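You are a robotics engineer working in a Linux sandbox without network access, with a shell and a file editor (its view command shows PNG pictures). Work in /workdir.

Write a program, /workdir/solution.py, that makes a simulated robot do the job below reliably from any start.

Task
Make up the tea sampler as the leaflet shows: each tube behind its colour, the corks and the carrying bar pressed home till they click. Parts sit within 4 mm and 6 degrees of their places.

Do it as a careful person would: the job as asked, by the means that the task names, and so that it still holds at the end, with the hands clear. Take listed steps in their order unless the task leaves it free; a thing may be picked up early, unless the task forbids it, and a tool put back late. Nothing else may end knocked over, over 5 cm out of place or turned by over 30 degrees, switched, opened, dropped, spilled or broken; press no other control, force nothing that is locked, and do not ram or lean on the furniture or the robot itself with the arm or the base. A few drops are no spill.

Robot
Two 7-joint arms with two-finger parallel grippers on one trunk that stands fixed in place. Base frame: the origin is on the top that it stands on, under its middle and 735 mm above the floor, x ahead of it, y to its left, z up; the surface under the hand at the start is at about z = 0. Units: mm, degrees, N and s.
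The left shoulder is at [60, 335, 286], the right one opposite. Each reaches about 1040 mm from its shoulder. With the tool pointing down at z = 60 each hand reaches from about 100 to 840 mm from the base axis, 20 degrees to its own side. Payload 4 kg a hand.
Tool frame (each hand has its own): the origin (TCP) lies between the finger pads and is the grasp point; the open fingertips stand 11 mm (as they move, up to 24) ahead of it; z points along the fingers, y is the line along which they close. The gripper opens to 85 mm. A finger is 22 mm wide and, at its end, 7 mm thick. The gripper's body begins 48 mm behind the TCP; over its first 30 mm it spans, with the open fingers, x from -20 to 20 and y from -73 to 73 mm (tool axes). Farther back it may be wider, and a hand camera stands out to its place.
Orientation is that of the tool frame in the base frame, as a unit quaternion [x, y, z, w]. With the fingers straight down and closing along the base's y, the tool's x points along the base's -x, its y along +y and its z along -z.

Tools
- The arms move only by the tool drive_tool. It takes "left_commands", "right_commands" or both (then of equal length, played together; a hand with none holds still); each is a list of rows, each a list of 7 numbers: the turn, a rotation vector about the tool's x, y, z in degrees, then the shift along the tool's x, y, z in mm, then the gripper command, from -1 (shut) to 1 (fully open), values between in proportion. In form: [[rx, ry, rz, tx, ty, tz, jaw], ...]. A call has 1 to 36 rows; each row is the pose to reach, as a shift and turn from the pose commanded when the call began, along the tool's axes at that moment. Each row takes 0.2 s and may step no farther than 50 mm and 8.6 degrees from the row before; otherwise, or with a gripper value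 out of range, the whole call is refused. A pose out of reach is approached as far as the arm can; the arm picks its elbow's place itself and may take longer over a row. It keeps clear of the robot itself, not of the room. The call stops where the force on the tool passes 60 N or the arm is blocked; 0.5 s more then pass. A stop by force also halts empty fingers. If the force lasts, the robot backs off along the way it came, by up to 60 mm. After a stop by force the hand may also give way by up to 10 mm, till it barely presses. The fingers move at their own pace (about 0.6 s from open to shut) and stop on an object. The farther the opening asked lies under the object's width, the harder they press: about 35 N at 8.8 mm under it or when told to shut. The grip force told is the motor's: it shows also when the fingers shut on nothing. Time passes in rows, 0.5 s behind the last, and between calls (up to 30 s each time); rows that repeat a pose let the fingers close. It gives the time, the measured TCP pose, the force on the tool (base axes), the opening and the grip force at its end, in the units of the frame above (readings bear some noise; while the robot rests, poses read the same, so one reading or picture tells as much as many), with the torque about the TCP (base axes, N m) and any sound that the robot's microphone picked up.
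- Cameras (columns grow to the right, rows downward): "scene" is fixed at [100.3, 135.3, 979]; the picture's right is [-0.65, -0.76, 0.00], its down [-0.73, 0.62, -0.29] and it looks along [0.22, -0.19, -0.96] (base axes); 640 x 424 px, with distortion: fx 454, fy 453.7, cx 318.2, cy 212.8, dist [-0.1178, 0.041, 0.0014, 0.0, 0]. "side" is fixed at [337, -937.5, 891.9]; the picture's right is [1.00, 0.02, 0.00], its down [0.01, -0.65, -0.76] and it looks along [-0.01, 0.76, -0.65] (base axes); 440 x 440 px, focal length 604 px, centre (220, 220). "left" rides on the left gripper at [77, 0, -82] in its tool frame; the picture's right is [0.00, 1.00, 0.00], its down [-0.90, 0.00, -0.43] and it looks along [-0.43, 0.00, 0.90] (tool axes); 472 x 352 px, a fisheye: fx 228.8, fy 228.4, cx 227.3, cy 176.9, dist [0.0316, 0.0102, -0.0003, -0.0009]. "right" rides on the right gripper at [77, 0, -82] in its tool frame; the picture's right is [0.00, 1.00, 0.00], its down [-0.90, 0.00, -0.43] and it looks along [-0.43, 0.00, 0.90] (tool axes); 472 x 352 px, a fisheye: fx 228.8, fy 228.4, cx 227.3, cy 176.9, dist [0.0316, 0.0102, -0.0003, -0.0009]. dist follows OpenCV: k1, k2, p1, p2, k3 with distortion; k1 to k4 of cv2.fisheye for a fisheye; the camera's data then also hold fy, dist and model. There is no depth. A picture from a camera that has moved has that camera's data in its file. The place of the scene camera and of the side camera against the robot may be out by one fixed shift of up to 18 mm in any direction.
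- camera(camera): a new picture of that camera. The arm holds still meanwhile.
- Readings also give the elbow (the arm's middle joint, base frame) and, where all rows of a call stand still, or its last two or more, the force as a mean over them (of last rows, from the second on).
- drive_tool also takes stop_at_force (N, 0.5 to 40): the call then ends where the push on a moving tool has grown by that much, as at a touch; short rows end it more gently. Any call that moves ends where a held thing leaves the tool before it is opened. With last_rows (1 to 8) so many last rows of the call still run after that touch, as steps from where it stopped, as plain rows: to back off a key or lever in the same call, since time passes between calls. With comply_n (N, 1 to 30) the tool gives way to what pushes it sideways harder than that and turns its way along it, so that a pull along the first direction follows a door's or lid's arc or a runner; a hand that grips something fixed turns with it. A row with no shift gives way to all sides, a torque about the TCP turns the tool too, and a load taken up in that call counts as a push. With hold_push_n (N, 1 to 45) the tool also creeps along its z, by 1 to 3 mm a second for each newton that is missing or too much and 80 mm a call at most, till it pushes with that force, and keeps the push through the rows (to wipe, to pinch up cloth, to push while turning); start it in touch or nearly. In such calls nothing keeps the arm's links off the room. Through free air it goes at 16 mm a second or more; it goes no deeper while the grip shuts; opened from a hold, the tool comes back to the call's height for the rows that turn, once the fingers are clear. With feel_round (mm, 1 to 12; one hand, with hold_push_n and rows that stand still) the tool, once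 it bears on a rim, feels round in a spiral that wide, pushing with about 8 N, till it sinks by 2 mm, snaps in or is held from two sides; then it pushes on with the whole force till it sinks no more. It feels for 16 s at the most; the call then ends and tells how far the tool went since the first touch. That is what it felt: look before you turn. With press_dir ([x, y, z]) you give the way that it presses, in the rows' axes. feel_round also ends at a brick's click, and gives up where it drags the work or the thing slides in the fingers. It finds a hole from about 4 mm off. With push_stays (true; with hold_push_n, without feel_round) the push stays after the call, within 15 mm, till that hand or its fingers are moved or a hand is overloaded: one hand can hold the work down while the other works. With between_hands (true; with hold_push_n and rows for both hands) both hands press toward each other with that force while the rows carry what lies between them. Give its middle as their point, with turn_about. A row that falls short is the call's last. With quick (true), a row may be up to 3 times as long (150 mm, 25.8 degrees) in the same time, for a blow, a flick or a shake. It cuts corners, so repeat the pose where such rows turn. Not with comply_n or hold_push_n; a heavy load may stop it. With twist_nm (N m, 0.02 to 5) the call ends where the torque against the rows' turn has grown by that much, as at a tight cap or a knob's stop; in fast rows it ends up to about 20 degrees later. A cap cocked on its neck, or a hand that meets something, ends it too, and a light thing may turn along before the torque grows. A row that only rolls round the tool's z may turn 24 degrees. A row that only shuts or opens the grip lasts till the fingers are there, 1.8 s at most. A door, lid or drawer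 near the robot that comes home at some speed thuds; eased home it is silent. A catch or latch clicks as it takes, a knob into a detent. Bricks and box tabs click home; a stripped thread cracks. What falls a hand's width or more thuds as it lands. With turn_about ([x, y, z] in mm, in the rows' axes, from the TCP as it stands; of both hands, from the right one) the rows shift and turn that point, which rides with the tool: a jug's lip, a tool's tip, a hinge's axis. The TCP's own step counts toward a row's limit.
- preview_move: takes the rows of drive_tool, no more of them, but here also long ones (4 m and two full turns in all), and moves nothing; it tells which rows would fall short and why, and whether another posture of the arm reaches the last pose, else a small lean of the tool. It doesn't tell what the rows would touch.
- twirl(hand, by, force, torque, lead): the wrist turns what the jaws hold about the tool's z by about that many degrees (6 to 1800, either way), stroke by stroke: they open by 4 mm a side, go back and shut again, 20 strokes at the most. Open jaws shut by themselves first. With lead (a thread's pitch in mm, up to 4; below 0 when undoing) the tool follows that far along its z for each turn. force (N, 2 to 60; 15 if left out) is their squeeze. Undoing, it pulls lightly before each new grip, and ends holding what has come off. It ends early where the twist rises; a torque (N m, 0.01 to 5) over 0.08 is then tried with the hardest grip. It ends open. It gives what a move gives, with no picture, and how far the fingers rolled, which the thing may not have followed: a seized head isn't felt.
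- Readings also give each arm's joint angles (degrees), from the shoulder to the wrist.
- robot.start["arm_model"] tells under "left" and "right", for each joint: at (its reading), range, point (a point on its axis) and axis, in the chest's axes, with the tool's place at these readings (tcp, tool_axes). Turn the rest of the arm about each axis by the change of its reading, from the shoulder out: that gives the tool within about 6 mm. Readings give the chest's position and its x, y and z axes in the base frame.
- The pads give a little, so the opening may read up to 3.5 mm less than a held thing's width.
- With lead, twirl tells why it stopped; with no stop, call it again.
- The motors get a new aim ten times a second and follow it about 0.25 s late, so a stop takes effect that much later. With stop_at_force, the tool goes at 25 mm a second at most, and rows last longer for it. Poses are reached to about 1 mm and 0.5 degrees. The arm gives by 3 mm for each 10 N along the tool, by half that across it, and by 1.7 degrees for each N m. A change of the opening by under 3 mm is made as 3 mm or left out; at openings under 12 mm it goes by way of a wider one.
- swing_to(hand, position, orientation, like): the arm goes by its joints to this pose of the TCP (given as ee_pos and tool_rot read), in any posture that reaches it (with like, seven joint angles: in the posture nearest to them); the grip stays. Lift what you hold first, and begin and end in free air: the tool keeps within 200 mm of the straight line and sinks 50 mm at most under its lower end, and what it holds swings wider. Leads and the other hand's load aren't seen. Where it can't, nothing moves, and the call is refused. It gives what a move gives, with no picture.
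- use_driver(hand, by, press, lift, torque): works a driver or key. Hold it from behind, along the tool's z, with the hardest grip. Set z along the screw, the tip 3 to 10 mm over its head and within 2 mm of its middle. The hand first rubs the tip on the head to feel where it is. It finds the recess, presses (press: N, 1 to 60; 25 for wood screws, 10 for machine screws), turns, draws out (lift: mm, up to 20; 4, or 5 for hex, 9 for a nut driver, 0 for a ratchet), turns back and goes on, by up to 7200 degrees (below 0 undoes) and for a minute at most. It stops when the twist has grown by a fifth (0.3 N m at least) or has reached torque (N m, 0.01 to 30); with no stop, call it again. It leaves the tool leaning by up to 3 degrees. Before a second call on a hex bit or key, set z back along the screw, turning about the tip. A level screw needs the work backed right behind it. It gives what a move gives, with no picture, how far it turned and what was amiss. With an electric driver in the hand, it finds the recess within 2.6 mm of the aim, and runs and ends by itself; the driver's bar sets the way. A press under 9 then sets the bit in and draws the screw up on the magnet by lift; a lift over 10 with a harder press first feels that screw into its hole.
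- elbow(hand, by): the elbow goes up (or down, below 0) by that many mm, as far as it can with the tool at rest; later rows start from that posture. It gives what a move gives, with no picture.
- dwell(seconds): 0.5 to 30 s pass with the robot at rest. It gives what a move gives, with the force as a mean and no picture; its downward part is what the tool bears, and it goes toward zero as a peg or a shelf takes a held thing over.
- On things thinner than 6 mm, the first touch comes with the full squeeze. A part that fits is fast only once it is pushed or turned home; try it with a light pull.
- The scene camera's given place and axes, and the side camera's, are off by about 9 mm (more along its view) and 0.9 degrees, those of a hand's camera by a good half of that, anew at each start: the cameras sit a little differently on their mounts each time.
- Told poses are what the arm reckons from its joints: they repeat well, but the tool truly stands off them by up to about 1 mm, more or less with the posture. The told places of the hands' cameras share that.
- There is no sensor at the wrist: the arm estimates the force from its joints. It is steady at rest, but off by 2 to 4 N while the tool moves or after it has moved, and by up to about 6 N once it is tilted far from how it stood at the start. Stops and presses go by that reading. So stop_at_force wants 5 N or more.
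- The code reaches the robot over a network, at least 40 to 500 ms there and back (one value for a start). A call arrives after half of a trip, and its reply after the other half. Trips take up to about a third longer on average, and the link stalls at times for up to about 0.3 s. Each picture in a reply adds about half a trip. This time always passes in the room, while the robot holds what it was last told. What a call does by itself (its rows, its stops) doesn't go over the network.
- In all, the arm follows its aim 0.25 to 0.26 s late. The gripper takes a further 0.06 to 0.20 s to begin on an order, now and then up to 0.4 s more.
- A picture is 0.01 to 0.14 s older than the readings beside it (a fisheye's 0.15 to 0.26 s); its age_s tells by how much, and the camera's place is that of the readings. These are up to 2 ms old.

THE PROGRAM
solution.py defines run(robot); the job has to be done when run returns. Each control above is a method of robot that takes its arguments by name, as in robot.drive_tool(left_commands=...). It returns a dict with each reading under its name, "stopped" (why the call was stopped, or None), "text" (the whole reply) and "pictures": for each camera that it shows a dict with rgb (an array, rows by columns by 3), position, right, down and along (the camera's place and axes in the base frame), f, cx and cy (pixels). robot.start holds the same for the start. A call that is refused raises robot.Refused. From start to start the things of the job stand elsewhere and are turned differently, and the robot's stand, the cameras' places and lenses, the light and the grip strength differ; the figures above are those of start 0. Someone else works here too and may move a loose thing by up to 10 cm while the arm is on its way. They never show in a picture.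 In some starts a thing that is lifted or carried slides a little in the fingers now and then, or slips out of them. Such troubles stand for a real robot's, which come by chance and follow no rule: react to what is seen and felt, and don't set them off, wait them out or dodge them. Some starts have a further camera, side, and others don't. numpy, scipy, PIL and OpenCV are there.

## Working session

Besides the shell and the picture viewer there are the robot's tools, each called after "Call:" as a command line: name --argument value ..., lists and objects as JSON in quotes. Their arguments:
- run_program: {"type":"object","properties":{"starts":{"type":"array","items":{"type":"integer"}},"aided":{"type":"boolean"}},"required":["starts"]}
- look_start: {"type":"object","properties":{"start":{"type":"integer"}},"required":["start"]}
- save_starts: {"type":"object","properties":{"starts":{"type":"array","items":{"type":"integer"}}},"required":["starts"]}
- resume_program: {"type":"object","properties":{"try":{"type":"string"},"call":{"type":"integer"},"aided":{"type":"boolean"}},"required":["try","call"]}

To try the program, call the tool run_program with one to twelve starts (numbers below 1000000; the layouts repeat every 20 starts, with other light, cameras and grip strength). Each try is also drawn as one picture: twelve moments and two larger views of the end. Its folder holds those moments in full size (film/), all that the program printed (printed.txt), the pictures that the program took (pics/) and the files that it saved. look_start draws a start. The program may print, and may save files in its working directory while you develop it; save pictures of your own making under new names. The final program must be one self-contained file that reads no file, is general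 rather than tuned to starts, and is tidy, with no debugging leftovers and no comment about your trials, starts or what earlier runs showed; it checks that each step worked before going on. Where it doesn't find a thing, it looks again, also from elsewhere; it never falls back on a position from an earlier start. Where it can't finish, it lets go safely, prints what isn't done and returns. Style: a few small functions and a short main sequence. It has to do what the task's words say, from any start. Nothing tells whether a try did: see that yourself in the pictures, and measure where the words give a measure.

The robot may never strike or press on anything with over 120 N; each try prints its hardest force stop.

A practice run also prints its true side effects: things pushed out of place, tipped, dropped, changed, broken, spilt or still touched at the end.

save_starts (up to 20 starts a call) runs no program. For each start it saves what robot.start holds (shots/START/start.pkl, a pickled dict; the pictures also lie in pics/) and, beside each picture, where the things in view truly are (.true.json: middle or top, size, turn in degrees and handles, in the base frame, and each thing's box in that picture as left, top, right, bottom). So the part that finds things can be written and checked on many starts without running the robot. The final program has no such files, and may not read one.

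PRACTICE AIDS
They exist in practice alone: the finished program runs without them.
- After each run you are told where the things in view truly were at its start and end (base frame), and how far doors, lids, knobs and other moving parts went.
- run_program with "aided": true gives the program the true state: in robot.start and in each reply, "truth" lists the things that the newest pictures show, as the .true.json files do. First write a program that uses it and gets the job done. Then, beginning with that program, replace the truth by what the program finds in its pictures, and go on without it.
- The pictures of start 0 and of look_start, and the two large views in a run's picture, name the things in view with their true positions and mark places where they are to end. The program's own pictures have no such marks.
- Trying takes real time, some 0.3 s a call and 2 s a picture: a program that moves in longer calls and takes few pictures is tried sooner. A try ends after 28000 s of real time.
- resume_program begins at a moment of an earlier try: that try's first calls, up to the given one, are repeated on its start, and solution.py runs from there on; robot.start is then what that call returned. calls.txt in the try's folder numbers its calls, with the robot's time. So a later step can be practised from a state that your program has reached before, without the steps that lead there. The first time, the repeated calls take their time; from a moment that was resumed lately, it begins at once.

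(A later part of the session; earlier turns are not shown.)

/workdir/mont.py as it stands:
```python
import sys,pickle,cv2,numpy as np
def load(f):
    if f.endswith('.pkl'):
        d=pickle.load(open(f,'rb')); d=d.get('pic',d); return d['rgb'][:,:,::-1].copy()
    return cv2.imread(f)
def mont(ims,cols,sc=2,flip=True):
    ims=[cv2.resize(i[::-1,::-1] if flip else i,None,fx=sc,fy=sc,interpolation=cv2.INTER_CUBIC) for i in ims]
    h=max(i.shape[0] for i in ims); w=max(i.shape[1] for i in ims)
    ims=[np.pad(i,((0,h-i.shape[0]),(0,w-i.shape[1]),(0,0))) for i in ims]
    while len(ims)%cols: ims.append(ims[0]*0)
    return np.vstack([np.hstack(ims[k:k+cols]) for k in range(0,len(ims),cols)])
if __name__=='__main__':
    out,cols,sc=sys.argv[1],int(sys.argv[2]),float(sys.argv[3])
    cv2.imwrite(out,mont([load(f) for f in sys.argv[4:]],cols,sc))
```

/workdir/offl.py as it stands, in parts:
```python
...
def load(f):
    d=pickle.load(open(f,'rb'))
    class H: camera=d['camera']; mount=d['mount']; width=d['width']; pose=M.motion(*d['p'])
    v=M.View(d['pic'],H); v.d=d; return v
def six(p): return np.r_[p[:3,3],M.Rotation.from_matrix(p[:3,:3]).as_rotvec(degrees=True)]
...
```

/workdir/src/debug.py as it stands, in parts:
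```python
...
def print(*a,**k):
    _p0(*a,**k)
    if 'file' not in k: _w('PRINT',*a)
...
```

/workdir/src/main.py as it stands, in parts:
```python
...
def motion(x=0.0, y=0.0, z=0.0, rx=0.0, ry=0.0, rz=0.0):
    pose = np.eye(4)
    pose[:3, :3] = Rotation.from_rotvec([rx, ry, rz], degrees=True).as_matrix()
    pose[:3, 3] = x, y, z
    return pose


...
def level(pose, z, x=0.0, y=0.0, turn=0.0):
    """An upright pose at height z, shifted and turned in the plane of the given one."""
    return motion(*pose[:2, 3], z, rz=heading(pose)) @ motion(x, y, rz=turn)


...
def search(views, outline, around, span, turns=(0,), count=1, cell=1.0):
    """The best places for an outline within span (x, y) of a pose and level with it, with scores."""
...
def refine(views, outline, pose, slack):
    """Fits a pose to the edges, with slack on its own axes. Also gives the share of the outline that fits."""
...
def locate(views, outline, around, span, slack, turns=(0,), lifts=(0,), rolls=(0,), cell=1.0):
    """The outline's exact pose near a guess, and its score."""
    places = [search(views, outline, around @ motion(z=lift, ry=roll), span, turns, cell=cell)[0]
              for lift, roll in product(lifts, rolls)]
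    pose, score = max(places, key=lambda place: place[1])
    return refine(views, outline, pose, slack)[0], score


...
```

```bash
cd /workdir; for s in 158 164; do echo == $s; grep -E "calibrate (True|False)|^    enter|    pick |see_held" runs/045_start$s/log.txt | cut -c1-160; done; python3 mont.py v/a.png 3 1 runs/045_start165/070*.pkl runs/045_start165/077*.pkl runs/045_start165/082*.pkl
```

```text
== 158
    calibrate True rack [421.29  -4.63  33.     0.     0.    -0.19] mount [-0.47  1.61 -6.47  0.59  0.04  0.16]
    pick hole plate held [ 0.06  0.   -9.08  0.   -0.13 90.01]
    see_held hole plate slid [ 0.04 -0.43 -0.07  0.18 -0.   -0.21]
    enter hole plate True off [ 0.13 -0.46 -5.55] clicked False
    calibrate True rack [421.99  -5.13  33.     0.     0.    -0.02] mount [ 5.95 -3.65 -3.69 -0.17 -0.28 -0.15]
    pick tube held [ -0.18   0.    -0.6   -0.25   0.13 -89.86]
    see_held tube slid [ 0.29 -0.    0.47 -0.    0.   -0.  ]
    enter tube False off [ 0.09 -0.26 -0.53] clicked False
    see_held tube slid [ 0.12 -0.   -0.07 -0.    0.   -0.  ]
    enter tube False off [0.21 0.25 0.1 ] clicked False
    see_held tube slid [-0.18 -0.    0.3   0.    0.   -0.  ]
    enter tube True off [ 0.2  -0.46 -5.19] clicked False
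    pick tube held [  0.25   0.    -1.1   -0.13  -0.   -90.02]
    see_held tube slid [ 0.12  0.    0.69 -0.   -0.   -0.  ]
    enter tube False off [ 0.32  0.01 -1.21] clicked False
    see_held tube slid [-0.05  0.    0.03 -0.    0.    0.  ]
    enter tube False off [0.09 0.47 0.23] clicked False
    see_held tube slid [-0.01 -0.    0.09 -0.   -0.    0.  ]
    enter tube True off [-0.27 -0.11 -4.79] clicked False
    pick tube held [  0.27   0.    -1.3    0.13   0.   -89.98]
    see_held tube slid [ 0.11 -0.    0.45 -0.    0.   -0.  ]
    enter tube False off [ 0.41 -0.02 -0.35] clicked False
    see_held tube slid [ 0.04 -0.   -0.01 -0.    0.    0.  ]
    enter tube False off [ 0.3  -0.15  0.24] clicked False
    see_held tube slid [-0.01 -0.    0.09  0.    0.    0.  ]
    enter tube True off [-0.25  0.34 -4.68] clicked False
    pick tube held [ -0.02   0.    -0.8    0.13   0.   -90.1 ]
    see_held tube slid [-0.08  0.    0.42  0.    0.    0.  ]
    enter tube False off [ 0.07 -0.2  -0.28] clicked False
    see_held tube slid [ 0.05 -0.   -0.02  0.   -0.   -0.  ]
    enter tube False off [-0.04 -0.41  0.6 ] clicked False
    see_held tube slid [ 0.07  0.   -0.08  0.   -0.    0.  ]
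    enter tube True off [-0.45  0.01 -4.98] clicked False
    pick tube held [  0.28   0.    -1.    -0.25  -0.26 -90.18]
    see_held tube slid [-0.12  0.    0.39 -0.   -0.    0.  ]
    enter tube True off [-0.39  0.   -5.41] clicked False
    pick cork held [ 0.19  0.   -9.8   0.   -0.13 89.97]
    see_held cork slid [-0.17 -0.   -0.17 -0.   -0.    0.  ]
    enter cork True off [ 0.   -0.59 -4.87] clicked False
    pick cork held [-0.34  0.   -9.9   0.   -0.13 90.04]
    see_held cork slid [-0.85 -0.    1.11  0.    0.   -0.  ]
    enter cork True off [ 0.05 -0.08 -4.89] clicked False
    pick cork held [-0.    0.   -9.9   0.13  0.   89.93]
    see_held cork slid [-0.76  0.    0.91 -0.   -0.    0.  ]
    enter cork True off [-0.32  0.03 -4.79] clicked False
    pick cork held [ -0.07   0.   -10.1   -0.25  -0.13  90.04]
    see_held cork slid [-0.51  0.   -0.55 -0.    0.   -0.  ]
    enter cork True off [ 0.13  0.44 -4.75] clicked False
    pick cork held [ -0.23  -0.   -10.4    0.25   0.13  89.77]
    see_held cork slid [-0.48 -0.    0.82  0.    0.    0.  ]
    enter cork False off [-0.08  0.65  0.12] clicked False
    see_held cork slid [-0.33 -0.   -0.15  0.    0.   -0.  ]
    enter cork True off [-0.04  0.16 -4.84] clicked False
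    pick carrying bar held [-0.05  0.   -9.01 -0.13 -0.13 89.83]
    see_held carrying bar slid [-0.  0. -0.  0. -0.  0.]
    enter carrying bar True off [-0.21 -0.18 -5.41] clicked False
== 164
    calibrate True rack [420.35  -3.72  33.     0.     0.    -0.13] mount [ -0.54   4.53 -17.43   0.3    0.01   0.46]
    pick hole plate held [ 0.25  0.   -9.06  0.13  0.25 89.78]
    see_held hole plate slid [ 0.82 -0.49 -0.44 -0.16  0.   -0.05]
    enter hole plate True off [ 0.21 -0.02 -5.51] clicked False
    calibrate True rack [421.41  -3.28  33.     0.     0.     0.15] mount [ 0.38 -5.15  3.01 -0.1   0.43 -0.29]
    pick tube held [  0.18   0.    -0.9   -0.38   0.   -90.01]
    see_held tube slid [-0.56  0.   -0.29 -0.   -0.    0.  ]
    enter tube True off [-0.18 -0.23 -4.79] clicked False
    pick tube held [  0.11   0.    -1.2   -0.13  -0.13 -90.01]
    see_held tube slid [-0.32 -0.   -0.35 -0.    0.    0.  ]
    enter tube True off [ 0.03 -0.1  -4.85] clicked False
    pick tube held [  0.24   0.    -1.2   -0.13  -0.25 -89.82]
    see_held tube slid [-0.12  0.   -0.02 -0.   -0.   -0.  ]
    enter tube True off [ 0.08  0.18 -5.52] clicked False
    pick tube held [ -0.13   0.    -0.9    0.13  -0.13 -89.9 ]
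    see_held tube slid [-0.42  0.   -0.61 -0.   -0.   -0.  ]
    enter tube True off [-0.11 -0.13 -5.21] clicked False
    pick tube held [  0.18   0.    -0.8   -0.     0.   -90.  ]
    see_held tube slid [-0.28 -0.   -0.42  0.    0.    0.  ]
    enter tube True off [-0.11 -0.11 -5.12] clicked False
    pick cork held [ -0.22   0.   -10.    -0.     0.13  89.91]
    see_held cork slid [ 0.42 -0.    1.31  0.   -0.   -0.  ]
    enter cork True off [ 0.32 -0.38 -5.59] clicked False
    pick cork held [ 0.22  0.   -9.7   0.   -0.13 89.96]
    see_held cork slid [ 0.27  0.    1.3  -0.   -0.    0.  ]
    enter cork True off [ 0.31 -0.1  -5.  ] clicked False
    pick cork held [ 0.08  0.   -9.9   0.    0.   89.85]
    see_held cork slid [ 0.54 -0.    1.85 -0.   -0.   -0.  ]
    enter cork False off [ 0.07 -0.    0.65] clicked False
    see_held cork slid [ 0.01  0.   -0.02 -0.   -0.    0.  ]
    enter cork False off [ 0.1  -0.05  0.63] clicked False
    see_held cork slid [ 0.21 -0.    0.07 -0.    0.   -0.  ]
    enter cork False off [0.33 0.02 0.8 ] clicked False
    see_held cork slid [0.16 0.   0.14 0.   0.   0.  ]
    enter cork False off [0.46 0.51 0.94] clicked False
    see_held cork slid [ 0.19 -0.    0.01  0.   -0.    0.  ]
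    enter cork True off [-0.11  0.19 -5.15] clicked False
    pick cork held [  0.19   0.   -10.     0.13  -0.13  90.  ]
    see_held cork slid [ 0.64  0.    0.79 -0.    0.   -0.  ]
    enter cork False off [ 0.08  0.71 -0.31] clicked False
    see_held cork slid [ 0.14 -0.    0.   -0.    0.    0.  ]
    enter cork True off [-0.14  0.36 -5.01] clicked False
    pick cork held [ 0.27  0.   -9.7   0.   -0.13 89.87]
    see_held cork slid [0.59 0.   1.23 0.   0.   0.  ]
    enter cork False off [-0.25  0.74  0.02] clicked False
    see_held cork slid [-0.01 -0.   -0.03  0.    0.    0.  ]
    enter cork False off [-0.36  0.73 -0.  ] clicked False
    see_held cork slid [-0.08  0.    0.04 -0.    0.    0.  ]
    enter cork False off [0.27 0.48 0.34] clicked False
    see_held cork slid [ 0.02 -0.    0.01  0.   -0.   -0.  ]
    enter cork False off [0.41 0.59 0.35] clicked False
    see_held cork slid [ 0.11 -0.   -0.15 -0.    0.    0.  ]
    enter cork True off [ 0.14  0.13 -4.6 ] clicked False
    pick carrying bar held [-0.05  0.   -9.23  0.13 -0.25 89.8 ]
    see_held carrying bar slid [ 0.  0.  0. -0.  0. -0.]
    enter carrying bar True off [ 0.23  0.09 -5.33] clicked False
```

View /workdir/v/a.png

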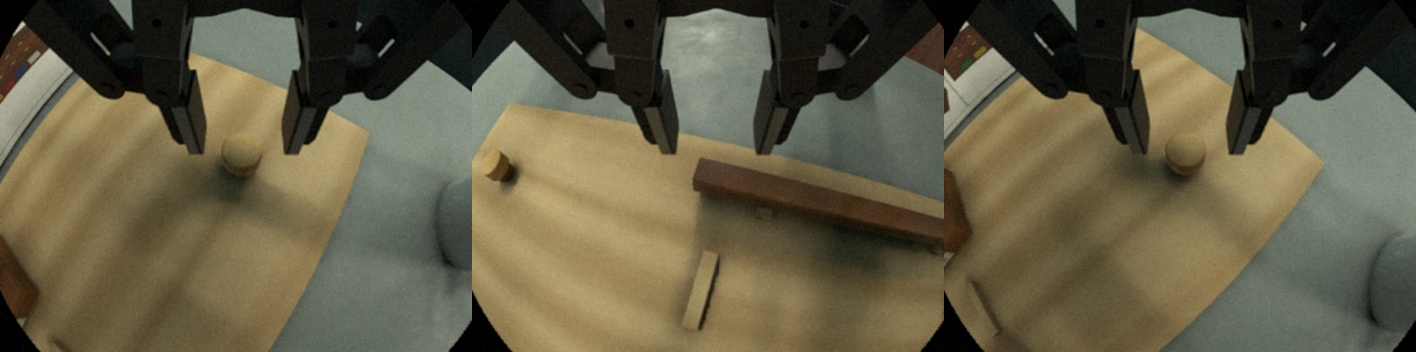

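```bash
cd /workdir; cat offl.py; sed -n 496,545p runs/045_start165/log.txt | grep -v "^#.* F \[" | cut -c1-200; grep -h "locate cork_outline .* 35\. " runs/04[45]*/log.txt | sed 's/.*score \([0-9.]*\).*/\1/' | sort | uniq -c | tr '\n' ';'
```

```text
import pickle,glob,numpy as np,importlib.util,sys
spec=importlib.util.spec_from_file_location('m','/workdir/src/main.py'); M=importlib.util.module_from_spec(spec); spec.loader.exec_module(M)
np.set_printoptions(precision=2,suppress=True,linewidth=200)
def load(f):
    d=pickle.load(open(f,'rb'))
    class H: camera=d['camera']; mount=d['mount']; width=d['width']; pose=M.motion(*d['p'])
    v=M.View(d['pic'],H); v.d=d; return v
def six(p): return np.r_[p[:3,3],M.Rotation.from_matrix(p[:3,:3]).as_rotvec(degrees=True)]
def true(v,name): return [t for t in v.d['truth'] if name in t['name']]
def pairs(run,tag):
    fs=sorted(glob.glob(f'{run}/*_r_{tag}.pkl')); n=lambda f:int(f.split('/')[-1][:3])
    return [(a,b) for a,b in zip(fs,fs[1:]) if n(b)==n(a)+1]
#310 PIC 073_r_find
#312 PIC 074_r_find
    search (379,-73):0.45 (442,152):0.43 (451,70):0.43 (379,41):0.40 (380,125):0.40 (382,84):0.38 (443,96):0.37 (379,-33):0.34 (381,-2):0.34 (440,-63):0.32 (237,-72):0.32 (323,-63):0.32
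    choose_grip turn -60 tilt 5 reach 252
#315 PIC 075_r_inspect
    locate cork_outline [ 282.57 -269.8    35.      0.      0.     -0.08] score 0.35 d [ 0.14 -0.89  0.    0.    0.    0.  ] 
    cork_posture lean 0 [ 282.43 -269.46   -0.08] score 0.46 
    choose_grip turn -165 tilt -0 reach 424
#319 PIC 076_r_inspect
    locate cork_outline [ 473.43 -334.76   35.      0.      0.     -0.08] score 0.18 d [-1.92 -4.58  0.    0.    0.    0.  ] 
    cork_posture lean 71 [ 489.64 -336.25   -0.08] score 0.36 
    choose_grip turn -165 tilt -0 reach 325
#323 PIC 077_r_inspect
    locate cork_outline [238.07 -71.02  35.     0.     0.    -0.08] score 0.42 d [1.36 0.82 0.   0.   0.   0.  ] 
    cork_posture lean 71 [243.34 -50.95  -0.08] score 0.45 
    choose_grip turn -0 tilt -0 reach 345
PRINT cork: none is in sight
#326 PIC 078_r_find
#328 PIC 079_r_find
    search (282,-269):0.60 (300,-250):0.40 (383,-79):0.34 (480,-324):0.29 (295,-324):0.28 (470,-56):0.28 (406,-60):0.26 (308,-85):0.25 (432,-321):0.24 (334,-66):0.24 (337,-324):0.24 (432,-62):0.24
#330 PIC 080_r_find
#332 PIC 081_r_find
    search (388,-97):0.39 (433,131):0.37 (380,83):0.37 (397,203):0.37 (424,-102):0.37 (323,177):0.35 (382,-71):0.35 (443,178):0.35 (384,169):0.34 (440,97):0.34 (382,138):0.34 (244,-70):0.33
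    choose_grip turn -45 tilt 5 reach 258
#335 PIC 082_r_inspect
    locate cork_outline [ 283.59 -269.68   35.      0.      0.     -0.08] score 0.47 d [ 1.16 -0.77  0.    0.    0.    0.  ] 
    cork_posture lean 0 [ 283.53 -269.46   -0.08] score 0.54 
    pick cork held [ 1.11  0.   -9.64 -3.88 -4.05 90.18]
      1 0.07;      1 0.10;      1 0.15;      1 0.16;      1 0.17;      1 0.18;      1 0.24;      1 0.30;      1 0.31;      2 0.35;      1 0.42;      2 0.43;      1 0.47;      1 0.48;      1 0.50;      2 0.52;      1 0.53;      3 0.54;      1 0.55;      3 0.56;      3 0.58;      2 0.59;      4 0.60;      5 0.61;      5 0.62;     12 0.63;      4 0.64;     10 0.65;     11 0.66;      2 0.67;      9 0.68;      9 0.69;      5 0.70;      5 0.71;      2 0.72;      3 0.73;      8 0.74;      2 0.75;      1 0.77;      4 0.79;      1 0.81;      1 0.82;      1 0.84;
```

```bash
cd /workdir; cat > st1.py <<'E'
import glob,re
rows=[]
for f in sorted(glob.glob('runs/0[34]*/log.txt')):
    n=int(f[5:8])
    if n<36: continue
    L=open(f).read().split('\n')
    for i,l in enumerate(L):
        if l.startswith('    cork_posture') and 'locate cork_outline' in L[i-1]:
            s=float(re.search(r'score (\S+)',L[i-1]).group(1)); lean=int(l.split()[2]); ps=float(re.search(r'score (\S+)',l).group(1))
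            t=l.split('TRUE')[1][:70] if 'TRUE' in l else ''
            rows.append((lean,s,ps,f[5:17],t, re.search(r'\[(.*?)\]',L[i-1]).group(1).split()[:2]))
print(len(rows))
for r in sorted(rows):
    if (r[0]==0 and r[1]<0.53): print(r)
print('--- non upright')
for r in sorted(rows,key=lambda r:r[2]):
    if r[0]!=0: print(r)
E
python3 st1.py | cut -c1-170; grep -h -A1 "locate cork_outline .* 136\. " runs/02[6-9]*/log.txt runs/04[45]*/log.txt | grep locate | sed 's/.*score \([0-9.-]*\).*/\1/' | sort -n | uniq -c | tr -s ' ' | tr '\n' ';'
```

```text
354
(0, 0.01, 0.61, '041_start136', ' cork d [-0.55  7.56 -4.  ] yaw -108.0 tilt 94', ['337.56', '-370.28'])
(0, 0.04, 0.35, '036_start136', ' green tea tube d [-90.51  24.05 -87.  ] yaw -90.0 tilt 0', ['318.26', '31.2'])
(0, 0.08, 0.35, '036_start136', ' green tea tube d [-90.96  22.95 -87.  ] yaw -90.0 tilt 0', ['320.22', '30.87'])
(0, 0.09, 0.36, '036_start136', ' green tea tube d [-91.41  22.95 -87.  ] yaw -90.0 tilt 0', ['317.08', '31.01'])
(0, 0.11, 0.39, '036_start136', ' green tea tube d [-93.61  23.4  -87.  ] yaw -90.0 tilt 0', ['321.67', '31.15'])
(0, 0.26, 0.59, '042_start128', ' cork d [ 5.34 10.47 -5.  ] yaw -132.0 tilt 94', ['256.69', '-90.53'])
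(0, 0.35, 0.46, '045_start165', '', ['282.57', '-269.8'])
(0, 0.35, 0.48, '045_start165', '', ['282.64', '-269.81'])
(0, 0.43, 0.52, '044_start146', '', ['380.01', '-343.4'])
(0, 0.43, 0.57, '044_start145', '', ['283.15', '-270.'])
(0, 0.47, 0.54, '045_start165', '', ['283.59', '-269.68'])
(0, 0.48, 0.58, '036_start136', ' cork d [-0.07  0.39  0.  ] yaw -39.0 tilt 0', ['340.12', '-379.75'])
(0, 0.48, 0.61, '044_start150', '', ['381.07', '-394.18'])
(0, 0.5, 0.47, '041_start136', ' cork d [-2.69  9.77 -7.  ] yaw 22.0 tilt 94', ['410.26', '-365.76'])
(0, 0.5, 0.48, '044_start144', '', ['301.34', '-324.79'])
(0, 0.51, 0.63, '037_start136', ' cork d [0.38 0.06 0.  ] yaw -47.0 tilt 0', ['342.01', '-379.7'])
(0, 0.52, 0.52, '041_start136', ' cork d [-0.13 11.76 -6.  ] yaw 9.0 tilt 94', ['414.34', '-364.47'])
(0, 0.52, 0.56, '045_start156', '', ['381.36', '-395.29'])
(0, 0.52, 0.6, '045_start159', '', ['386.65', '-334.8'])
--- non upright
(71, 0.17, 0.17, '044_start147', '', ['380.94', '-231.9'])
(94, 0.07, 0.17, '045_start156', '', ['323.3', '-409.25'])
(94, 0.31, 0.2, '045_start165', '', ['295.67', '-214.76'])
(71, 0.24, 0.21, '045_start161', '', ['376.92', '-247.58'])
(71, 0.1, 0.23, '044_start146', '', ['312.68', '-315.74'])
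(71, 0.35, 0.24, '042_start128', ' carrying bar d [ 76.93 -90.36   1.  ] yaw -90.0 tilt 0', ['253.43', '-26.42'])
(94, 0.19, 0.25, '041_start136', ' cork d [ 51.29 -82.05  -7.  ] yaw 8.0 tilt 94', ['342.09', '-385.39'])
(94, 0.16, 0.25, '045_start156', '', ['295.38', '-426.17'])
(71, 0.3, 0.27, '039_start136', ' cork d [-44.98   4.45  -9.  ] yaw 12.0 tilt 71', ['302.89', '-178.77'])
(71, 0.37, 0.27, '041_start136', ' carrying bar d [ 70.21 -92.01   1.  ] yaw -90.0 tilt 0', ['298.98', '-176.23'])
(71, 0.3, 0.27, '041_start136', ' carrying bar d [ 77.61 -91.42   1.  ] yaw -90.0 tilt 0', ['302.46', '-176.07'])
(94, 0.3, 0.27, '044_start152', '', ['284.1', '-305.62'])
(71, 0.29, 0.28, '037_start136', ' carrying bar d [ 77.83 -91.09   1.  ] yaw -90.0 tilt 0', ['300.22', '-175.76'])
(71, 0.33, 0.28, '039_start136', ' cork d [-44.65  -3.15  -9.  ] yaw 12.0 tilt 71', ['300.39', '-176.84'])
(71, 0.34, 0.28, '040_start136', ' cork d [-32.23  13.52  -9.  ] yaw 7.0 tilt 71', ['300.65', '-178.57'])
(71, 0.32, 0.28, '041_start136', ' carrying bar d [ 71.46 -91.86   1.  ] yaw -90.0 tilt 0', ['306.82', '-175.71'])
(71, 0.1, 0.28, '041_start136', ' carrying bar d [ 62.52 108.96   1.  ] yaw -90.0 tilt 0', ['320.99', '30.64'])
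(71, 0.06, 0.29, '036_start136', ' carrying bar d [ 65.04 105.97   1.  ] yaw -90.0 tilt 0', ['321.31', '17.11'])
(71, 0.51, 0.29, '039_start136', ' cork d [-45.18   4.25  -9.  ] yaw 12.0 tilt 71', ['298.42', '-175.98'])
(71, 0.34, 0.3, '036_start136', ' carrying bar d [ 78.72 -99.14   1.  ] yaw -90.0 tilt 0', ['297.92', '-176.4'])
(71, 0.44, 0.3, '039_start136', ' cork d [-37.13   3.68  -9.  ] yaw 12.0 tilt 71', ['298.66', '-176.79'])
(71, 0.34, 0.3, '041_start136', ' carrying bar d [ 77.81 -91.92   1.  ] yaw -90.0 tilt 0', ['299.36', '-176.6'])
(71, 0.41, 0.31, '037_start136', ' cork d [-50.88   4.09  -9.  ] yaw 12.0 tilt 71', ['300.78', '-176.31'])
(71, 0.08, 0.31, '041_start136', ' carrying bar d [ 55.31 106.02   1.  ] yaw -90.0 tilt 0', ['291.58', '-5.41'])
(71, -0.0, 0.32, '036_start136', ' green tea tube d [-13.16  66.81 -87.  ] yaw -90.0 tilt 0', ['394.23', '48.9'])
(71, 0.17, 0.32, '041_start136', ' carrying bar d [ 59.76 106.06   1.  ] yaw -90.0 tilt 0', ['298.82', '3.9'])
(71, 0.35, 0.32, '041_start136', ' cork d [-37.14   3.58  -9.  ] yaw 12.0 tilt 71', ['299.78', '-176.66'])
(71, 0.15, 0.32, '045_start156', '', ['326.19', '-219.5'])
(71, 0.07, 0.33, '036_start136', ' cork d [-60.33  50.26  -5.  ] yaw 1.0 tilt 74', ['325.85', '-220.38'])
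(71, 0.12, 0.33, '037_start136', ' carrying bar d [ 56.85 106.56   1.  ] yaw -90.0 tilt 0', ['297.85', '3.3'])
(71, 0.3, 0.33, '040_start136', ' cork d [-97.29 -11.74  -9.  ] yaw 12.0 tilt 71', ['237.39', '-220.32'])
(71, 0.19, 0.34, '036_start136', ' cork d [-59.3  35.3  -5. ] yaw 1.0 tilt 74', ['324.92', '-220.34'])
(71, 0.13, 0.34, '036_start136', ' carrying bar d [ 67.98 100.12   1.  ] yaw -90.0 tilt 0', ['297.4', '3.36'])
(94, 0.32, 0.34, '042_start128', ' white tea tube d [  77.61 -281.79  -87.  ] yaw -90.0 tilt 0', ['425.64', '-324.62'])
(71, 0.31, 0.36, '036_start136', ' carrying bar d [ -2.93 -97.     1.  ] yaw -90.0 tilt 0', ['238.8', '-220.32'])
(71, 0.46, 0.36, '036_start136', ' carrying bar d [  14.56 -109.37    1.  ] yaw -90.0 tilt 0', ['240.91', '-221.54'])
(71, 0.18, 0.36, '045_start165', '', ['473.43', '-334.76'])
(71, 0.09, 0.37, '036_start136', ' carrying bar d [  74.31 -109.19    1.  ] yaw -90.0 tilt 0', ['331.24', '-220.33'])
(71, 0.13, 0.37, '036_start136', ' cork d [-63.19  71.81  -7.  ] yaw 10.0 tilt 94', ['327.12', '-220.66'])
(71, 0.19, 0.37, '036_start136', ' cork d [-63.69  40.26  -5.  ] yaw 1.0 tilt 74', ['323.08', '-220.83'])
(71, 0.17, 0.37, '037_start136', ' cork d [-60.86  73.07  -5.  ] yaw 27.0 tilt 94', ['328.77', '-219.39'])
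(71, 0.13, 0.37, '037_start136', ' cork d [ 2.29 84.08 -5.  ] yaw -108.0 tilt 71', ['327.29', '-220.08'])
(94, 0.23, 0.37, '040_start136', ' cork d [-104.61  -28.54   -8.  ] yaw 0.0 tilt 72', ['248.24', '-220.78'])
(71, 0.09, 0.37, '041_start136', ' cork d [-40.92  74.33  -6.  ] yaw -176.0 tilt 94', ['329.3', '-221.16'])
(94, 0.22, 0.38, '036_start136', ' cork d [-124.71   20.62   -5.  ] yaw 1.0 tilt 74', ['238.38', '-220.17'])
(71, 0.37, 0.38, '040_start136', ' cork d [-46.64   2.03  -9.  ] yaw 12.0 tilt 71', ['299.02', '-178.91'])
(71, 0.13, 0.38, '041_start136', ' cork d [-77.92 100.88   0.  ] yaw -160.0 tilt 180', ['330.26', '-220.61'])
(71, 0.48, 0.39, '036_start136', ' carrying bar d [  -2.49 -108.25    1.  ] yaw -90.0 tilt 0', ['240.54', '-220.62'])
(71, 0.43, 0.39, '037_start136', ' carrying bar d [  -2.58 -117.02    1.  ] yaw -90.0 tilt 0', ['238.02', '-219.58'])
(94, 0.26, 0.39, '037_start136', ' cork d [-101.5  -32.5   -9. ] yaw 12.0 tilt 71', ['238.53', '-220.96'])
(71, 0.37, 0.39, '037_start136', ' cork d [-49.03   2.19  -9.  ] yaw 12.0 tilt 71', ['300.7', '-179.96'])
(71, 0.07, 0.39, '041_start136', ' carrying bar d [  70.38 -109.11    1.  ] yaw -90.0 tilt 0', ['330.27', '-219.98'])
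(180, 0.52, 0.39, '041_start136', ' cork d [ 1.06  9.11 -7.  ] yaw 22.0 tilt 94', ['411.27', '-364.27'])
(94, 0.39, 0.39, '041_start136', ' carrying bar d [   8.86 -120.35    1.  ] yaw -90.0 tilt 0', ['240.58', '-220.7'])
(71, 0.29, 0.39, '041_start136', ' carrying bar d [ -1.55 -98.43   1.  ] yaw -90.0 tilt 0', ['238.74', '-220.09'])
(71, 0.46, 0.39, '041_start136', ' cork d [-68.58  37.52  -7.  ] yaw -148.0 tilt 94', ['239.54', '-220.02'])
(94, -0.07, 0.4, '036_start136', ' green tea tube d [-16.98  93.22 -87.  ] yaw -90.0 tilt 0', ['403.26', '49.07'])
(71, 0.34, 0.4, '037_start136', ' cork d [-50.13   1.74  -9.  ] yaw 12.0 tilt 71', ['299.63', '-179.16'])
(71, 0.19, 0.4, '039_start136', ' carrying bar d [  -2.3  -102.32    1.  ] yaw -90.0 tilt 0', ['239.62', '-220.46'])
(71, 0.01, 0.4, '039_start136', ' green tea tube d [-10.95  68.19 -87.  ] yaw -90.0 tilt 0', ['410.88', '55.78'])
(71, 0.32, 0.4, '041_start136', ' cork d [-46.1   -5.05  -9.  ] yaw 12.0 tilt 71', ['299.1', '-182.45'])
(71, 0.45, 0.4, '041_start136', ' carrying bar d [  -2.68 -114.73    1.  ] yaw -90.0 tilt 0', ['240.43', '-220.99'])
(71, 0.31, 0.41, '036_start136', ' carrying bar d [  -1.94 -108.      1.  ] yaw -90.0 tilt 0', ['238.63', '-220.52'])
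(71, 0.39, 0.41, '037_start136', ' carrying bar d [ -2.09 -99.97   1.  ] yaw -90.0 tilt 0', ['237.8', '-219.97'])
(71, 0.37, 0.41, '039_start136', ' cork d [-43.2   -3.61  -9.  ] yaw 12.0 tilt 71', ['300.1', '-179.95'])
(94, 0.27, 0.41, '039_start136', ' cork d [-109.88  -34.74   -9.  ] yaw 12.0 tilt 71', ['239.18', '-218.39'])
(180, 0.53, 0.41, '041_start136', ' cork d [ 0.96  9.11 -7.  ] yaw 22.0 tilt 94', ['411.26', '-364.54'])
(94, 0.43, 0.41, '041_start136', ' carrying bar d [   8.97 -118.15    1.  ] yaw -90.0 tilt 0', ['239.91', '-220.5'])
(94, 0.11, 0.41, '042_start128', ' carrying bar d [ 68.03 114.88   1.  ] yaw -90.0 tilt 0', ['248.73', '151.51'])
(71, -0.01, 0.42, '036_start136', ' green tea tube d [-12.61  66.81 -87.  ] yaw -90.0 tilt 0', ['395.32', '48.7'])
(94, 0.53, 0.42, '037_start136', ' cork d [-103.93  -22.74   -9.  ] yaw 12.0 tilt 71', ['239.15', '-219.58'])
(71, 0.26, 0.42, '039_start136', ' carrying bar d [  -2.79 -117.17    1.  ] yaw -90.0 tilt 0', ['237.95', '-220.6'])
(71, 0.17, 0.42, '041_start136', ' cork d [  0.88 111.69  -7.  ] yaw 8.0 tilt 94', ['327.45', '-220.18'])
(71, 0.37, 0.42, '041_start136', ' carrying bar d [  -2.68 -115.28    1.  ] yaw -90.0 tilt 0', ['241.08', '-221.98'])
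(180, 0.48, 0.42, '041_start136', ' carrying bar d [  0.5  129.72   1.  ] yaw -90.0 tilt 0', ['243.65', '13.19'])
(71, 0.0, 0.43, '037_start136', ' green tea tube d [-24.8   67.54 -87.  ] yaw -90.0 tilt 0', ['394.2', '49.29'])
(94, 0.25, 0.43, '041_start136', ' cork d [-1.73  7.82 -9.  ] yaw 12.0 tilt 71', ['362.47', '-179.49'])
(71, 0.32, 0.43, '041_start136', ' carrying bar d [  -1.   -101.73    1.  ] yaw -90.0 tilt 0', ['238.49', '-220.17'])
(94, 0.53, 0.43, '041_start136', ' cork d [ 0.1  -0.33 -7.  ] yaw 22.0 tilt 94', ['414.76', '-374.'])
(71, 0.34, 0.44, '041_start136', ' carrying bar d [  -1.56 -103.93    1.  ] yaw -90.0 tilt 0', ['238.71', '-219.13'])
(71, 0.31, 0.44, '041_start136', ' cork d [-1.11  1.56 -4.  ] yaw -108.0 tilt 94', ['337.03', '-363.74'])
(94, 0.5, 0.44, '041_start136', ' cork d [ 0.45  0.25 -7.  ] yaw -148.0 tilt 94', ['307.25', '-258.59'])
(71, 0.19, 0.45, '036_start136', ' cork d [ -2.7  -15.36  -5.  ] yaw 1.0 tilt 74', ['383.71', '-261.97'])
(71, 0.21, 0.45, '036_start136', ' cork d [ -3.15 -15.26  -5.  ] yaw 1.0 tilt 74', ['384.01', '-261.18'])
(71, 0.01, 0.45, '039_start136', ' green tea tube d [-10.95  67.64 -87.  ] yaw -90.0 tilt 0', ['400.83', '59.54'])
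(180, 0.42, 0.45, '040_start136', ' carrying bar d [  0.69 119.32   1.  ] yaw -90.0 tilt 0', ['245.66', '12.94'])
(71, 0.38, 0.45, '040_start136', ' carrying bar d [  -0.89 -100.48    1.  ] yaw -90.0 tilt 0', ['239.36', '-220.28'])
(94, 0.58, 0.45, '041_start136', ' cork d [ 1.15  0.41 -7.  ] yaw 22.0 tilt 94', ['409.72', '-365.31'])
(180, 0.53, 0.45, '041_start136', ' carrying bar d [  1.04 122.02   1.  ] yaw -90.0 tilt 0', ['244.64', '13.06'])
(71, 0.4, 0.45, '042_start128', ' carrying bar d [  2.33 -97.05   1.  ] yaw -90.0 tilt 0', ['188.2', '-71.02'])
(71, 0.26, 0.45, '042_start128', ' carrying bar d [-3.3  98.35  1.  ] yaw -90.0 tilt 0', ['193.83', '167.66'])
(71, 0.33, 0.45, '042_start128', ' carrying bar d [ 84.28 -96.9    1.  ] yaw -90.0 tilt 0', ['257.81', '-33.32'])
(71, 0.36, 0.45, '042_start128', ' carrying bar d [   1.9 -106.6    1. ] yaw -90.0 tilt 0', ['187.55', '-73.6'])
(71, 0.32, 0.45, '042_start128', ' carrying bar d [   1.79 -102.75    1.  ] yaw -90.0 tilt 0', ['187.49', '-72.25'])
(71, 0.33, 0.45, '042_start128', ' carrying bar d [-2.75 98.8   1.  ] yaw -90.0 tilt 0', ['191.59', '166.27'])
(71, 0.42, 0.45, '045_start165', '', ['238.07', '-71.02'])
(94, 0.45, 0.46, '037_start136', ' cork d [-3.45 18.09 -9.  ] yaw 12.0 tilt 71', ['357.17', '-178.52'])
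(94, 0.22, 0.46, '040_start136', ' cork d [ 2.96  7.95 -9.  ] yaw 7.0 tilt 71', ['362.65', '-184.69'])
(71, 0.18, 0.47, '036_start136', ' cork d [ 0.61 -0.51 -5.  ] yaw 1.0 tilt 74', ['383.91', '-260.06'])
(71, 0.21, 0.47, '036_start136', ' cork d [ 0.51 -0.51 -5.  ] yaw 1.0 tilt 74', ['384.34', '-260.22'])
(71, 0.07, 0.47, '039_start136', ' green tea tube d [-10.6   67.64 -87.  ] yaw -90.0 tilt 0', ['401.87', '56.14'])
(71, 0.18, 0.47, '039_start136', ' carrying bar d [  -1.86 -102.67    1.  ] yaw -90.0 tilt 0', ['242.91', '-220.4'])
(71, 0.21, 0.47, '040_start136', ' cork d [-30.99   8.37  -8.  ] yaw -1.0 tilt 71', ['326.', '-211.39'])
(180, 0.43, 0.47, '041_start136', ' cork d [ 3.07 10.01 -7.  ] yaw 11.0 tilt 94', ['414.62', '-364.49'])
(94, 0.24, 0.47, '041_start136', ' cork d [ 0.55  0.14 -7.  ] yaw 94.0 tilt 94', ['342.6', '-368.12'])
(94, 0.04, 0.47, '042_start128', ' cork d [ 0.16 -0.79 -5.  ] yaw -132.0 tilt 94', ['238.32', '-112.69'])
(71, 0.32, 0.47, '042_start128', ' carrying bar d [  2.44 -98.7    1.  ] yaw -90.0 tilt 0', ['187.44', '-71.03'])
(71, 0.23, 0.48, '036_start136', ' cork d [ 0.71 -0.51 -5.  ] yaw 1.0 tilt 74', ['383.99', '-257.76'])
(71, -0.02, 0.48, '037_start136', ' green tea tube d [ -9.3   67.96 -87.  ] yaw -90.0 tilt 0', ['396.94', '56.48'])
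(71, 0.29, 0.48, '040_start136', ' cork d [30.97 17.99 -8.  ] yaw 0.0 tilt 71', ['363.49', '-181.79'])
(94, 0.12, 0.48, '041_start136', ' cork d [-0.01  0.31 -4.  ] yaw -108.0 tilt 94', ['342.8', '-376.27'])
(94, 0.57, 0.48, '042_start128', ' cork d [ 3.88 10.83 -6.  ] yaw -11.0 tilt 94', ['299.03', '-166.29'])
(71, 0.32, 0.48, '042_start128', ' carrying bar d [-3.3  98.35  1.  ] yaw -90.0 tilt 0', ['192.12', '165.6'])
(71, 0.04, 0.49, '037_start136', ' green tea tube d [-18.    68.08 -87.  ] yaw -90.0 tilt 0', ['399.78', '57.02'])
(71, 0.34, 0.49, '039_start136', ' cork d [-0.54  1.04 -9.  ] yaw 12.0 tilt 71', ['351.08', '-198.96'])
(71, 0.27, 0.49, '042_start128', ' carrying bar d [-3.3 98.9  1. ] yaw -90.0 tilt 0', ['193.05', '165.32'])
(180, 0.54, 0.49, '044_start146', '', ['301.43', '-374.37'])
(71, 0.19, 0.5, '036_start136', ' cork d [ 0.06 -0.51 -5.  ] yaw 1.0 tilt 74', ['383.53', '-259.76'])
(71, 0.2, 0.5, '036_start136', ' cork d [ 0.61 -0.41 -5.  ] yaw 1.0 tilt 74', ['384.07', '-261.04'])
(71, 0.07, 0.5, '037_start136', ' green tea tube d [-15.85  68.07 -87.  ] yaw -90.0 tilt 0', ['392.67', '58.66'])
(94, 0.07, 0.5, '041_start136', ' cork d [ 0.18  0.04 -3.  ] yaw -109.0 tilt 94', ['297.25', '-324.99'])
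(71, 0.34, 0.5, '042_start128', ' carrying bar d [   2.34 -100.9     1.  ] yaw -90.0 tilt 0', ['187.62', '-71.09'])
(94, 0.47, 0.51, '036_start136', ' cork d [ 0.03  0.79 -7.  ] yaw 10.0 tilt 94', ['379.3', '-283.01'])
(71, 0.45, 0.51, '037_start136', ' cork d [ 1.8  -0.33 -9.  ] yaw -12.0 tilt 71', ['363.39', '-332.64'])
(71, 0.35, 0.51, '037_start136', ' carrying bar d [  -2.78 -117.57    1.  ] yaw -90.0 tilt 0', ['239.66', '-221.1'])
(71, -0.05, 0.51, '039_start136', ' green tea tube d [-11.4   68.19 -87.  ] yaw -90.0 tilt 0', ['398.65', '55.64'])
(94, 0.37, 0.51, '041_start136', ' cork d [ 0.64 -0.04 -6.  ] yaw 17.0 tilt 94', ['299.96', '-263.06'])
(94, 0.12, 0.51, '041_start136', ' cork d [-0.05  0.3  -7.  ] yaw -148.0 tilt 94', ['315.82', '-272.56'])
(71, 0.36, 0.52, '039_start136', ' cork d [27.68  8.16 -9.  ] yaw 12.0 tilt 71', ['357.4', '-177.28'])
(71, 0.35, 0.52, '040_start136', ' cork d [27.42 26.99 -9.  ] yaw 7.0 tilt 71', ['363.83', '-184.65'])
(94, 0.45, 0.52, '041_start136', ' cork d [ 0.1  0.1 -7. ] yaw -148.0 tilt 94', ['305.77', '-257.75'])
(71, 0.27, 0.53, '040_start136', ' cork d [28.97 26.99 -9.  ] yaw 6.0 tilt 71', ['363.99', '-185.1'])
(71, 0.21, 0.53, '041_start136', ' cork d [ 0.98  0.42 -4.  ] yaw -137.0 tilt 71', ['384.99', '-277.36'])
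(71, 0.49, 0.55, '039_start136', ' cork d [ 0.07  1.58 -9.  ] yaw 12.0 tilt 71', ['347.38', '-193.92'])
(71, 0.35, 0.55, '039_start136', ' cork d [27.05 13.22 -9.  ] yaw 12.0 tilt 71', ['358.12', '-179.76'])
(71, 0.5, 0.56, '040_start136', ' cork d [-0.19  1.   -9.  ] yaw 7.0 tilt 71', ['348.05', '-199.5'])
(71, 0.46, 0.57, '037_start136', ' cork d [-0.93  1.99 -9.  ] yaw 12.0 tilt 71', ['348.38', '-193.97'])
(71, 0.41, 0.57, '037_start136', ' cork d [-0.48  1.44 -9.  ] yaw 12.0 tilt 71', ['349.26', '-195.95'])
(71, 0.47, 0.57, '039_start136', ' cork d [-0.59  0.94 -9.  ] yaw 12.0 tilt 71', ['348.99', '-194.94'])
(71, 0.38, 0.57, '040_start136', ' cork d [ 0.81  0.45 -8.  ] yaw -1.0 tilt 71', ['343.52', '-197.6'])
(71, 0.2, 0.58, '036_start136', ' cork d [ 1.62 -0.06 -5.  ] yaw 1.0 tilt 74', ['384.39', '-256.58'])
(71, 0.32, 0.58, '042_start128', ' cork d [ 0.4   0.47 -9.  ] yaw 6.0 tilt 71', ['287.37', '-218.52'])
(71, 0.47, 0.59, '037_start136', ' cork d [-0.38  1.89 -9.  ] yaw 12.0 tilt 71', ['348.22', '-193.71'])
(71, 0.43, 0.59, '037_start136', ' cork d [ 0.17  1.88 -9.  ] yaw 12.0 tilt 71', ['348.35', '-193.24'])
(94, 0.39, 0.59, '042_start128', ' cork d [-0.19 -0.17 -4.  ] yaw 174.0 tilt 94', ['300.53', '-109.17'])
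(71, 0.59, 0.6, '040_start136', ' cork d [ 1.01  1.1  -9.  ] yaw 12.0 tilt 71', ['349.12', '-193.41'])
(71, 0.27, 0.6, '041_start136', ' cork d [ 0.11  1.17 -9.  ] yaw 12.0 tilt 71', ['351.56', '-200.45'])
(94, 0.52, 0.6, '041_start136', ' cork d [ 0.1  0.1 -7. ] yaw 12.0 tilt 94', ['422.7', '-372.53'])
(71, 0.41, 0.61, '037_start136', ' cork d [-0.93  1.44 -9.  ] yaw 12.0 tilt 71', ['347.28', '-195.54'])
(71, 0.42, 0.61, '037_start136', ' cork d [-0.48  1.44 -9.  ] yaw 12.0 tilt 71', ['348.94', '-195.26'])
(71, 0.48, 0.61, '039_start136', ' cork d [-0.58  1.59 -9.  ] yaw 12.0 tilt 71', ['348.1', '-193.71'])
(71, 0.3, 0.61, '040_start136', ' cork d [ 0.81  0.45 -8.  ] yaw 0.0 tilt 71', ['362.06', '-183.56'])
(71, 0.58, 0.61, '041_start136', ' cork d [ 0.26  1.82 -9.  ] yaw 12.0 tilt 71', ['348.97', '-193.24'])
(94, 0.52, 0.62, '037_start136', ' cork d [ 0.78  0.44 -5.  ] yaw 27.0 tilt 94', ['374.93', '-285.47'])
(71, 0.55, 0.62, '037_start136', ' cork d [-0.38  1.99 -9.  ] yaw 12.0 tilt 71', ['345.7', '-190.11'])
(71, 0.41, 0.62, '039_start136', ' cork d [-0.03  1.68 -9.  ] yaw 12.0 tilt 71', ['348.84', '-194.94'])
(71, 0.46, 0.62, '039_start136', ' cork d [-0.58  1.59 -9.  ] yaw 12.0 tilt 71', ['347.12', '-193.21'])
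(71, 0.5, 0.62, '040_start136', ' cork d [ 0.36  1.   -8.  ] yaw 1.0 tilt 72', ['343.3', '-201.89'])
(71, 0.44, 0.62, '041_start136', ' cork d [ 0.16  1.17 -9.  ] yaw 12.0 tilt 71', ['348.57', '-194.39'])
(94, 0.62, 0.62, '041_start136', ' cork d [ 0.82  0.28 -7.  ] yaw 11.0 tilt 94', ['372.84', '-324.45'])
(180, 0.48, 0.62, '041_start136', ' cork d [ 0.94 -0.06  0.  ] yaw -153.0 tilt 180', ['345.94', '-340.32'])
(71, 0.52, 0.62, '042_start128', ' cork d [ 0.38  0.26 -5.  ] yaw -138.0 tilt 71', ['323.81', '-244.48'])
(180, 0.51, 0.63, '036_start136', ' cork d [1.14 1.06 0.  ] yaw 97.0 tilt 180', ['324.8', '-353.89'])
(71, 0.51, 0.63, '037_start136', ' cork d [-0.28  1.98 -9.  ] yaw 12.0 tilt 71', ['345.85', '-192.14'])
(180, 0.06, 0.63, '041_start136', ' cork d [-0.45 -0.08  0.  ] yaw -15.0 tilt 180', ['299.33', '-235.79'])
(71, 0.49, 0.64, '039_start136', ' cork d [ 0.06  1.03 -9.  ] yaw 12.0 tilt 71', ['345.89', '-189.74'])
(94, 0.51, 0.64, '041_start136', ' cork d [ 1.04 -0.12 -6.  ] yaw -1.0 tilt 94', ['348.41', '-293.5'])
(94, 0.56, 0.65, '036_start136', ' cork d [ 0.78  0.05 -3.  ] yaw 24.0 tilt 94', ['377.78', '-422.13'])
(71, 0.5, 0.65, '037_start136', ' cork d [-0.38  1.89 -9.  ] yaw 12.0 tilt 71', ['345.87', '-190.87'])
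(71, 0.54, 0.65, '037_start136', ' cork d [ 0.17  1.43 -9.  ] yaw 12.0 tilt 71', ['347.62', '-191.89'])
(71, 0.55, 0.65, '039_start136', ' cork d [-0.49  1.14 -9.  ] yaw 12.0 tilt 71', ['345.9', '-191.48'])
(180, 0.53, 0.66, '036_start136', ' cork d [1.39 0.29 0.  ] yaw 138.0 tilt 180', ['382.82', '-370.53'])
(180, 0.62, 0.66, '041_start136', ' cork d [0.66 0.49 0.  ] yaw -160.0 tilt 180', ['393.77', '-305.41'])
(94, 0.51, 0.67, '036_start136', ' cork d [ 1.84  1.28 -7.  ] yaw -172.0 tilt 94', ['341.9', '-367.91'])
(71, 0.53, 0.67, '039_start136', ' cork d [-0.48  1.69 -9.  ] yaw 12.0 tilt 71', ['346.05', '-190.99'])
(71, 0.58, 0.67, '040_start136', ' cork d [ 0.36  1.3  -8.  ] yaw 1.0 tilt 72', ['343.97', '-200.86'])
(71, 0.51, 0.68, '036_start136', ' cork d [ 1.21  0.77 -9.  ] yaw -46.0 tilt 71', ['352.12', '-339.43'])
(94, 0.47, 0.68, '037_start136', ' cork d [ 0.47  1.21 -7.  ] yaw -171.0 tilt 94', ['321.', '-336.78'])
(71, 0.64, 0.68, '039_start136', ' cork d [-0.58  1.59 -9.  ] yaw 12.0 tilt 71', ['348.51', '-192.72'])
(94, 0.77, 0.68, '041_start136', ' cork d [ 0.13 -0.91 -7.  ] yaw 8.0 tilt 94', ['318.05', '-310.56'])
(94, 0.45, 0.68, '041_start136', ' cork d [ 0.15 -0.13 -7.  ] yaw -169.0 tilt 94', ['356.02', '-344.8'])
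(180, 0.66, 0.69, '042_start128', ' cork d [-0.25 -0.13  0.  ] yaw -102.0 tilt 180', ['295.58', '-228.43'])
(71, 0.19, 0.7, '037_start136', ' cork d [-0.29  1.43 -5.  ] yaw -108.0 tilt 71', ['313.72', '-302.04'])
(71, 0.52, 0.71, '041_start136', ' cork d [-0.    0.29 -8.  ] yaw 2.0 tilt 71', ['340.69', '-365.19'])
(180, 0.63, 0.72, '037_start136', ' cork d [1.23 1.13 0.  ] yaw 74.0 tilt 180', ['381.5', '-396.99'])
(71, 0.74, 0.73, '040_start136', ' cork d [ 0.26  0.45 -8.  ] yaw 0.0 tilt 72', ['344.89', '-199.06'])
(71, 0.68, 0.74, '041_start136', ' cork d [-0.    0.75 -6.  ] yaw 172.0 tilt 71', ['337.45', '-364.18'])
(94, 0.41, 0.75, '041_start136', ' cork d [ 1.55 -0.04 -6.  ] yaw -176.0 tilt 94', ['362.52', '-287.81'])
(71, 0.55, 0.77, '037_start136', ' cork d [ 1.19  1.02 -5.  ] yaw -75.0 tilt 71', ['337.75', '-365.79'])
(71, 0.6, 0.79, '041_start136', ' cork d [ 1.2   0.74 -9.  ] yaw 170.0 tilt 71', ['338.24', '-364.84'])
 1 -0.05; 1 0.02; 1 0.08; 1 0.11; 1 0.16; 1 0.20; 1 0.21; 1 0.25; 1 0.62; 1 0.64; 1 0.65; 3 0.66; 2 0.68; 4 0.69; 7 0.70; 6 0.71; 7 0.72; 4 0.73; 5 0.74; 6 0.75; 2 0.76; 3 0.77; 1 0.78; 4 0.79; 5 0.80; 6 0.81; 6 0.82; 6 0.83; 6 0.84; 5 0.85; 14 0.86; 15 0.87; 13 0.88; 15 0.89; 32 0.90; 22 0.91; 39 0.92; 17 0.93; 17 0.94; 10 0.95; 11 0.96; 3 0.97;
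```

```bash
cd /workdir; for k in "bar_outline .* 155.5 " "plate_outline .* 75\. "; do echo "$k"; grep -h "locate $k" runs/02[6-9]*/log.txt runs/04[45]*/log.txt | sed 's/.*score \([0-9.-]*\).*/\1/' | sort -n | tr '\n' ' '; echo; done
cat > o11.py <<'E'
from offl import *
import glob
for run in ['runs/045_start163']:
    vs=[load(glob.glob(f'{run}/{n}*.pkl')[0]) for n in ('083','084')]
    g=M.motion(149.3,2.2,34,rz=-1.84)
    for lo in (-8,-16):
        p,s=M.locate(vs,M.bar_outline,g,(10,10),[5,5,3,1,0,2],turns=range(-2,3),lifts=range(lo,17,4)); print(lo,six(p),s)
    p,s=M.locate(vs,M.bar_outline,p,(10,10),[5,5,3,1,0,2],turns=range(-2,3),lifts=range(-8,9,4)); print('again',six(p),s)
    for z in (15,16,17,18,19,20,22):
        q,sh=M.refine(vs,M.bar_outline,M.level(p,z),[5,5,0,0,0,2]); print(z,six(q),sh)
E
python3 o11.py; python3 mont.py v/a.png 2 1.5 runs/045_start163/083*.pkl runs/045_start163/084*.pkl
```

```text
bar_outline .* 155.5 
0.10 0.11 0.12 0.13 0.13 0.13 0.14 0.15 0.15 0.16 0.16 0.18 0.18 0.19 0.44 0.44 0.63 0.63 0.64 0.64 0.65 0.65 0.65 0.66 0.66 0.66 0.66 0.66 0.66 0.67 0.67 0.67 0.67 0.67 0.67 0.68 0.68 0.68 0.68 0.68 0.68 0.68 0.69 0.69 0.69 0.69 0.69 0.69 0.70 0.70 0.70 0.70 0.71 0.71 0.71 0.71 0.72 0.72 0.72 0.73 0.73 0.74 0.74 0.75 0.75 0.75 0.75 0.76 0.76 0.78 0.78 0.79 0.82 0.83 
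plate_outline .* 75\. 
0.07 0.15 0.71 0.71 0.73 0.73 0.73 0.73 0.73 0.74 0.74 0.74 0.74 0.74 0.75 0.75 0.75 0.75 0.75 0.75 0.75 0.75 0.75 0.75 0.75 0.75 0.76 0.76 0.76 0.76 0.76 0.76 0.76 0.76 0.76 0.76 0.76 0.76 0.76 0.76 0.77 0.77 0.77 0.77 0.77 0.77 0.77 0.78 0.78 0.78 0.78 0.78 0.78 0.78 0.78 0.78 0.79 0.79 0.79 0.79 0.80 0.80 
-8 [141.65  -0.16  19.63   0.36  -0.01  -1.94] 0.7702871561050415
-16 [141.25  -3.04  16.51   0.02  -0.    -1.97] 0.8597321510314941
again [141.24  -2.99  16.29  -0.09   0.    -1.96] 0.8649357557296753
15 [141.18  -2.97  15.     0.     0.    -1.95] 0.625
16 [141.22  -3.12  16.     0.     0.    -1.97] 0.7037037037037037
17 [141.28  -2.94  17.     0.     0.    -1.98] 0.6990740740740741
18 [141.32  -3.    18.     0.     0.    -1.99] 0.6203703703703703
19 [141.36  -3.24  19.     0.     0.    -2.01] 0.5694444444444444
20 [141.42  -3.43  20.     0.     0.    -2.  ] 0.5416666666666666
22 [141.64  -3.79  22.     0.     0.    -1.92] 0.5138888888888888
```

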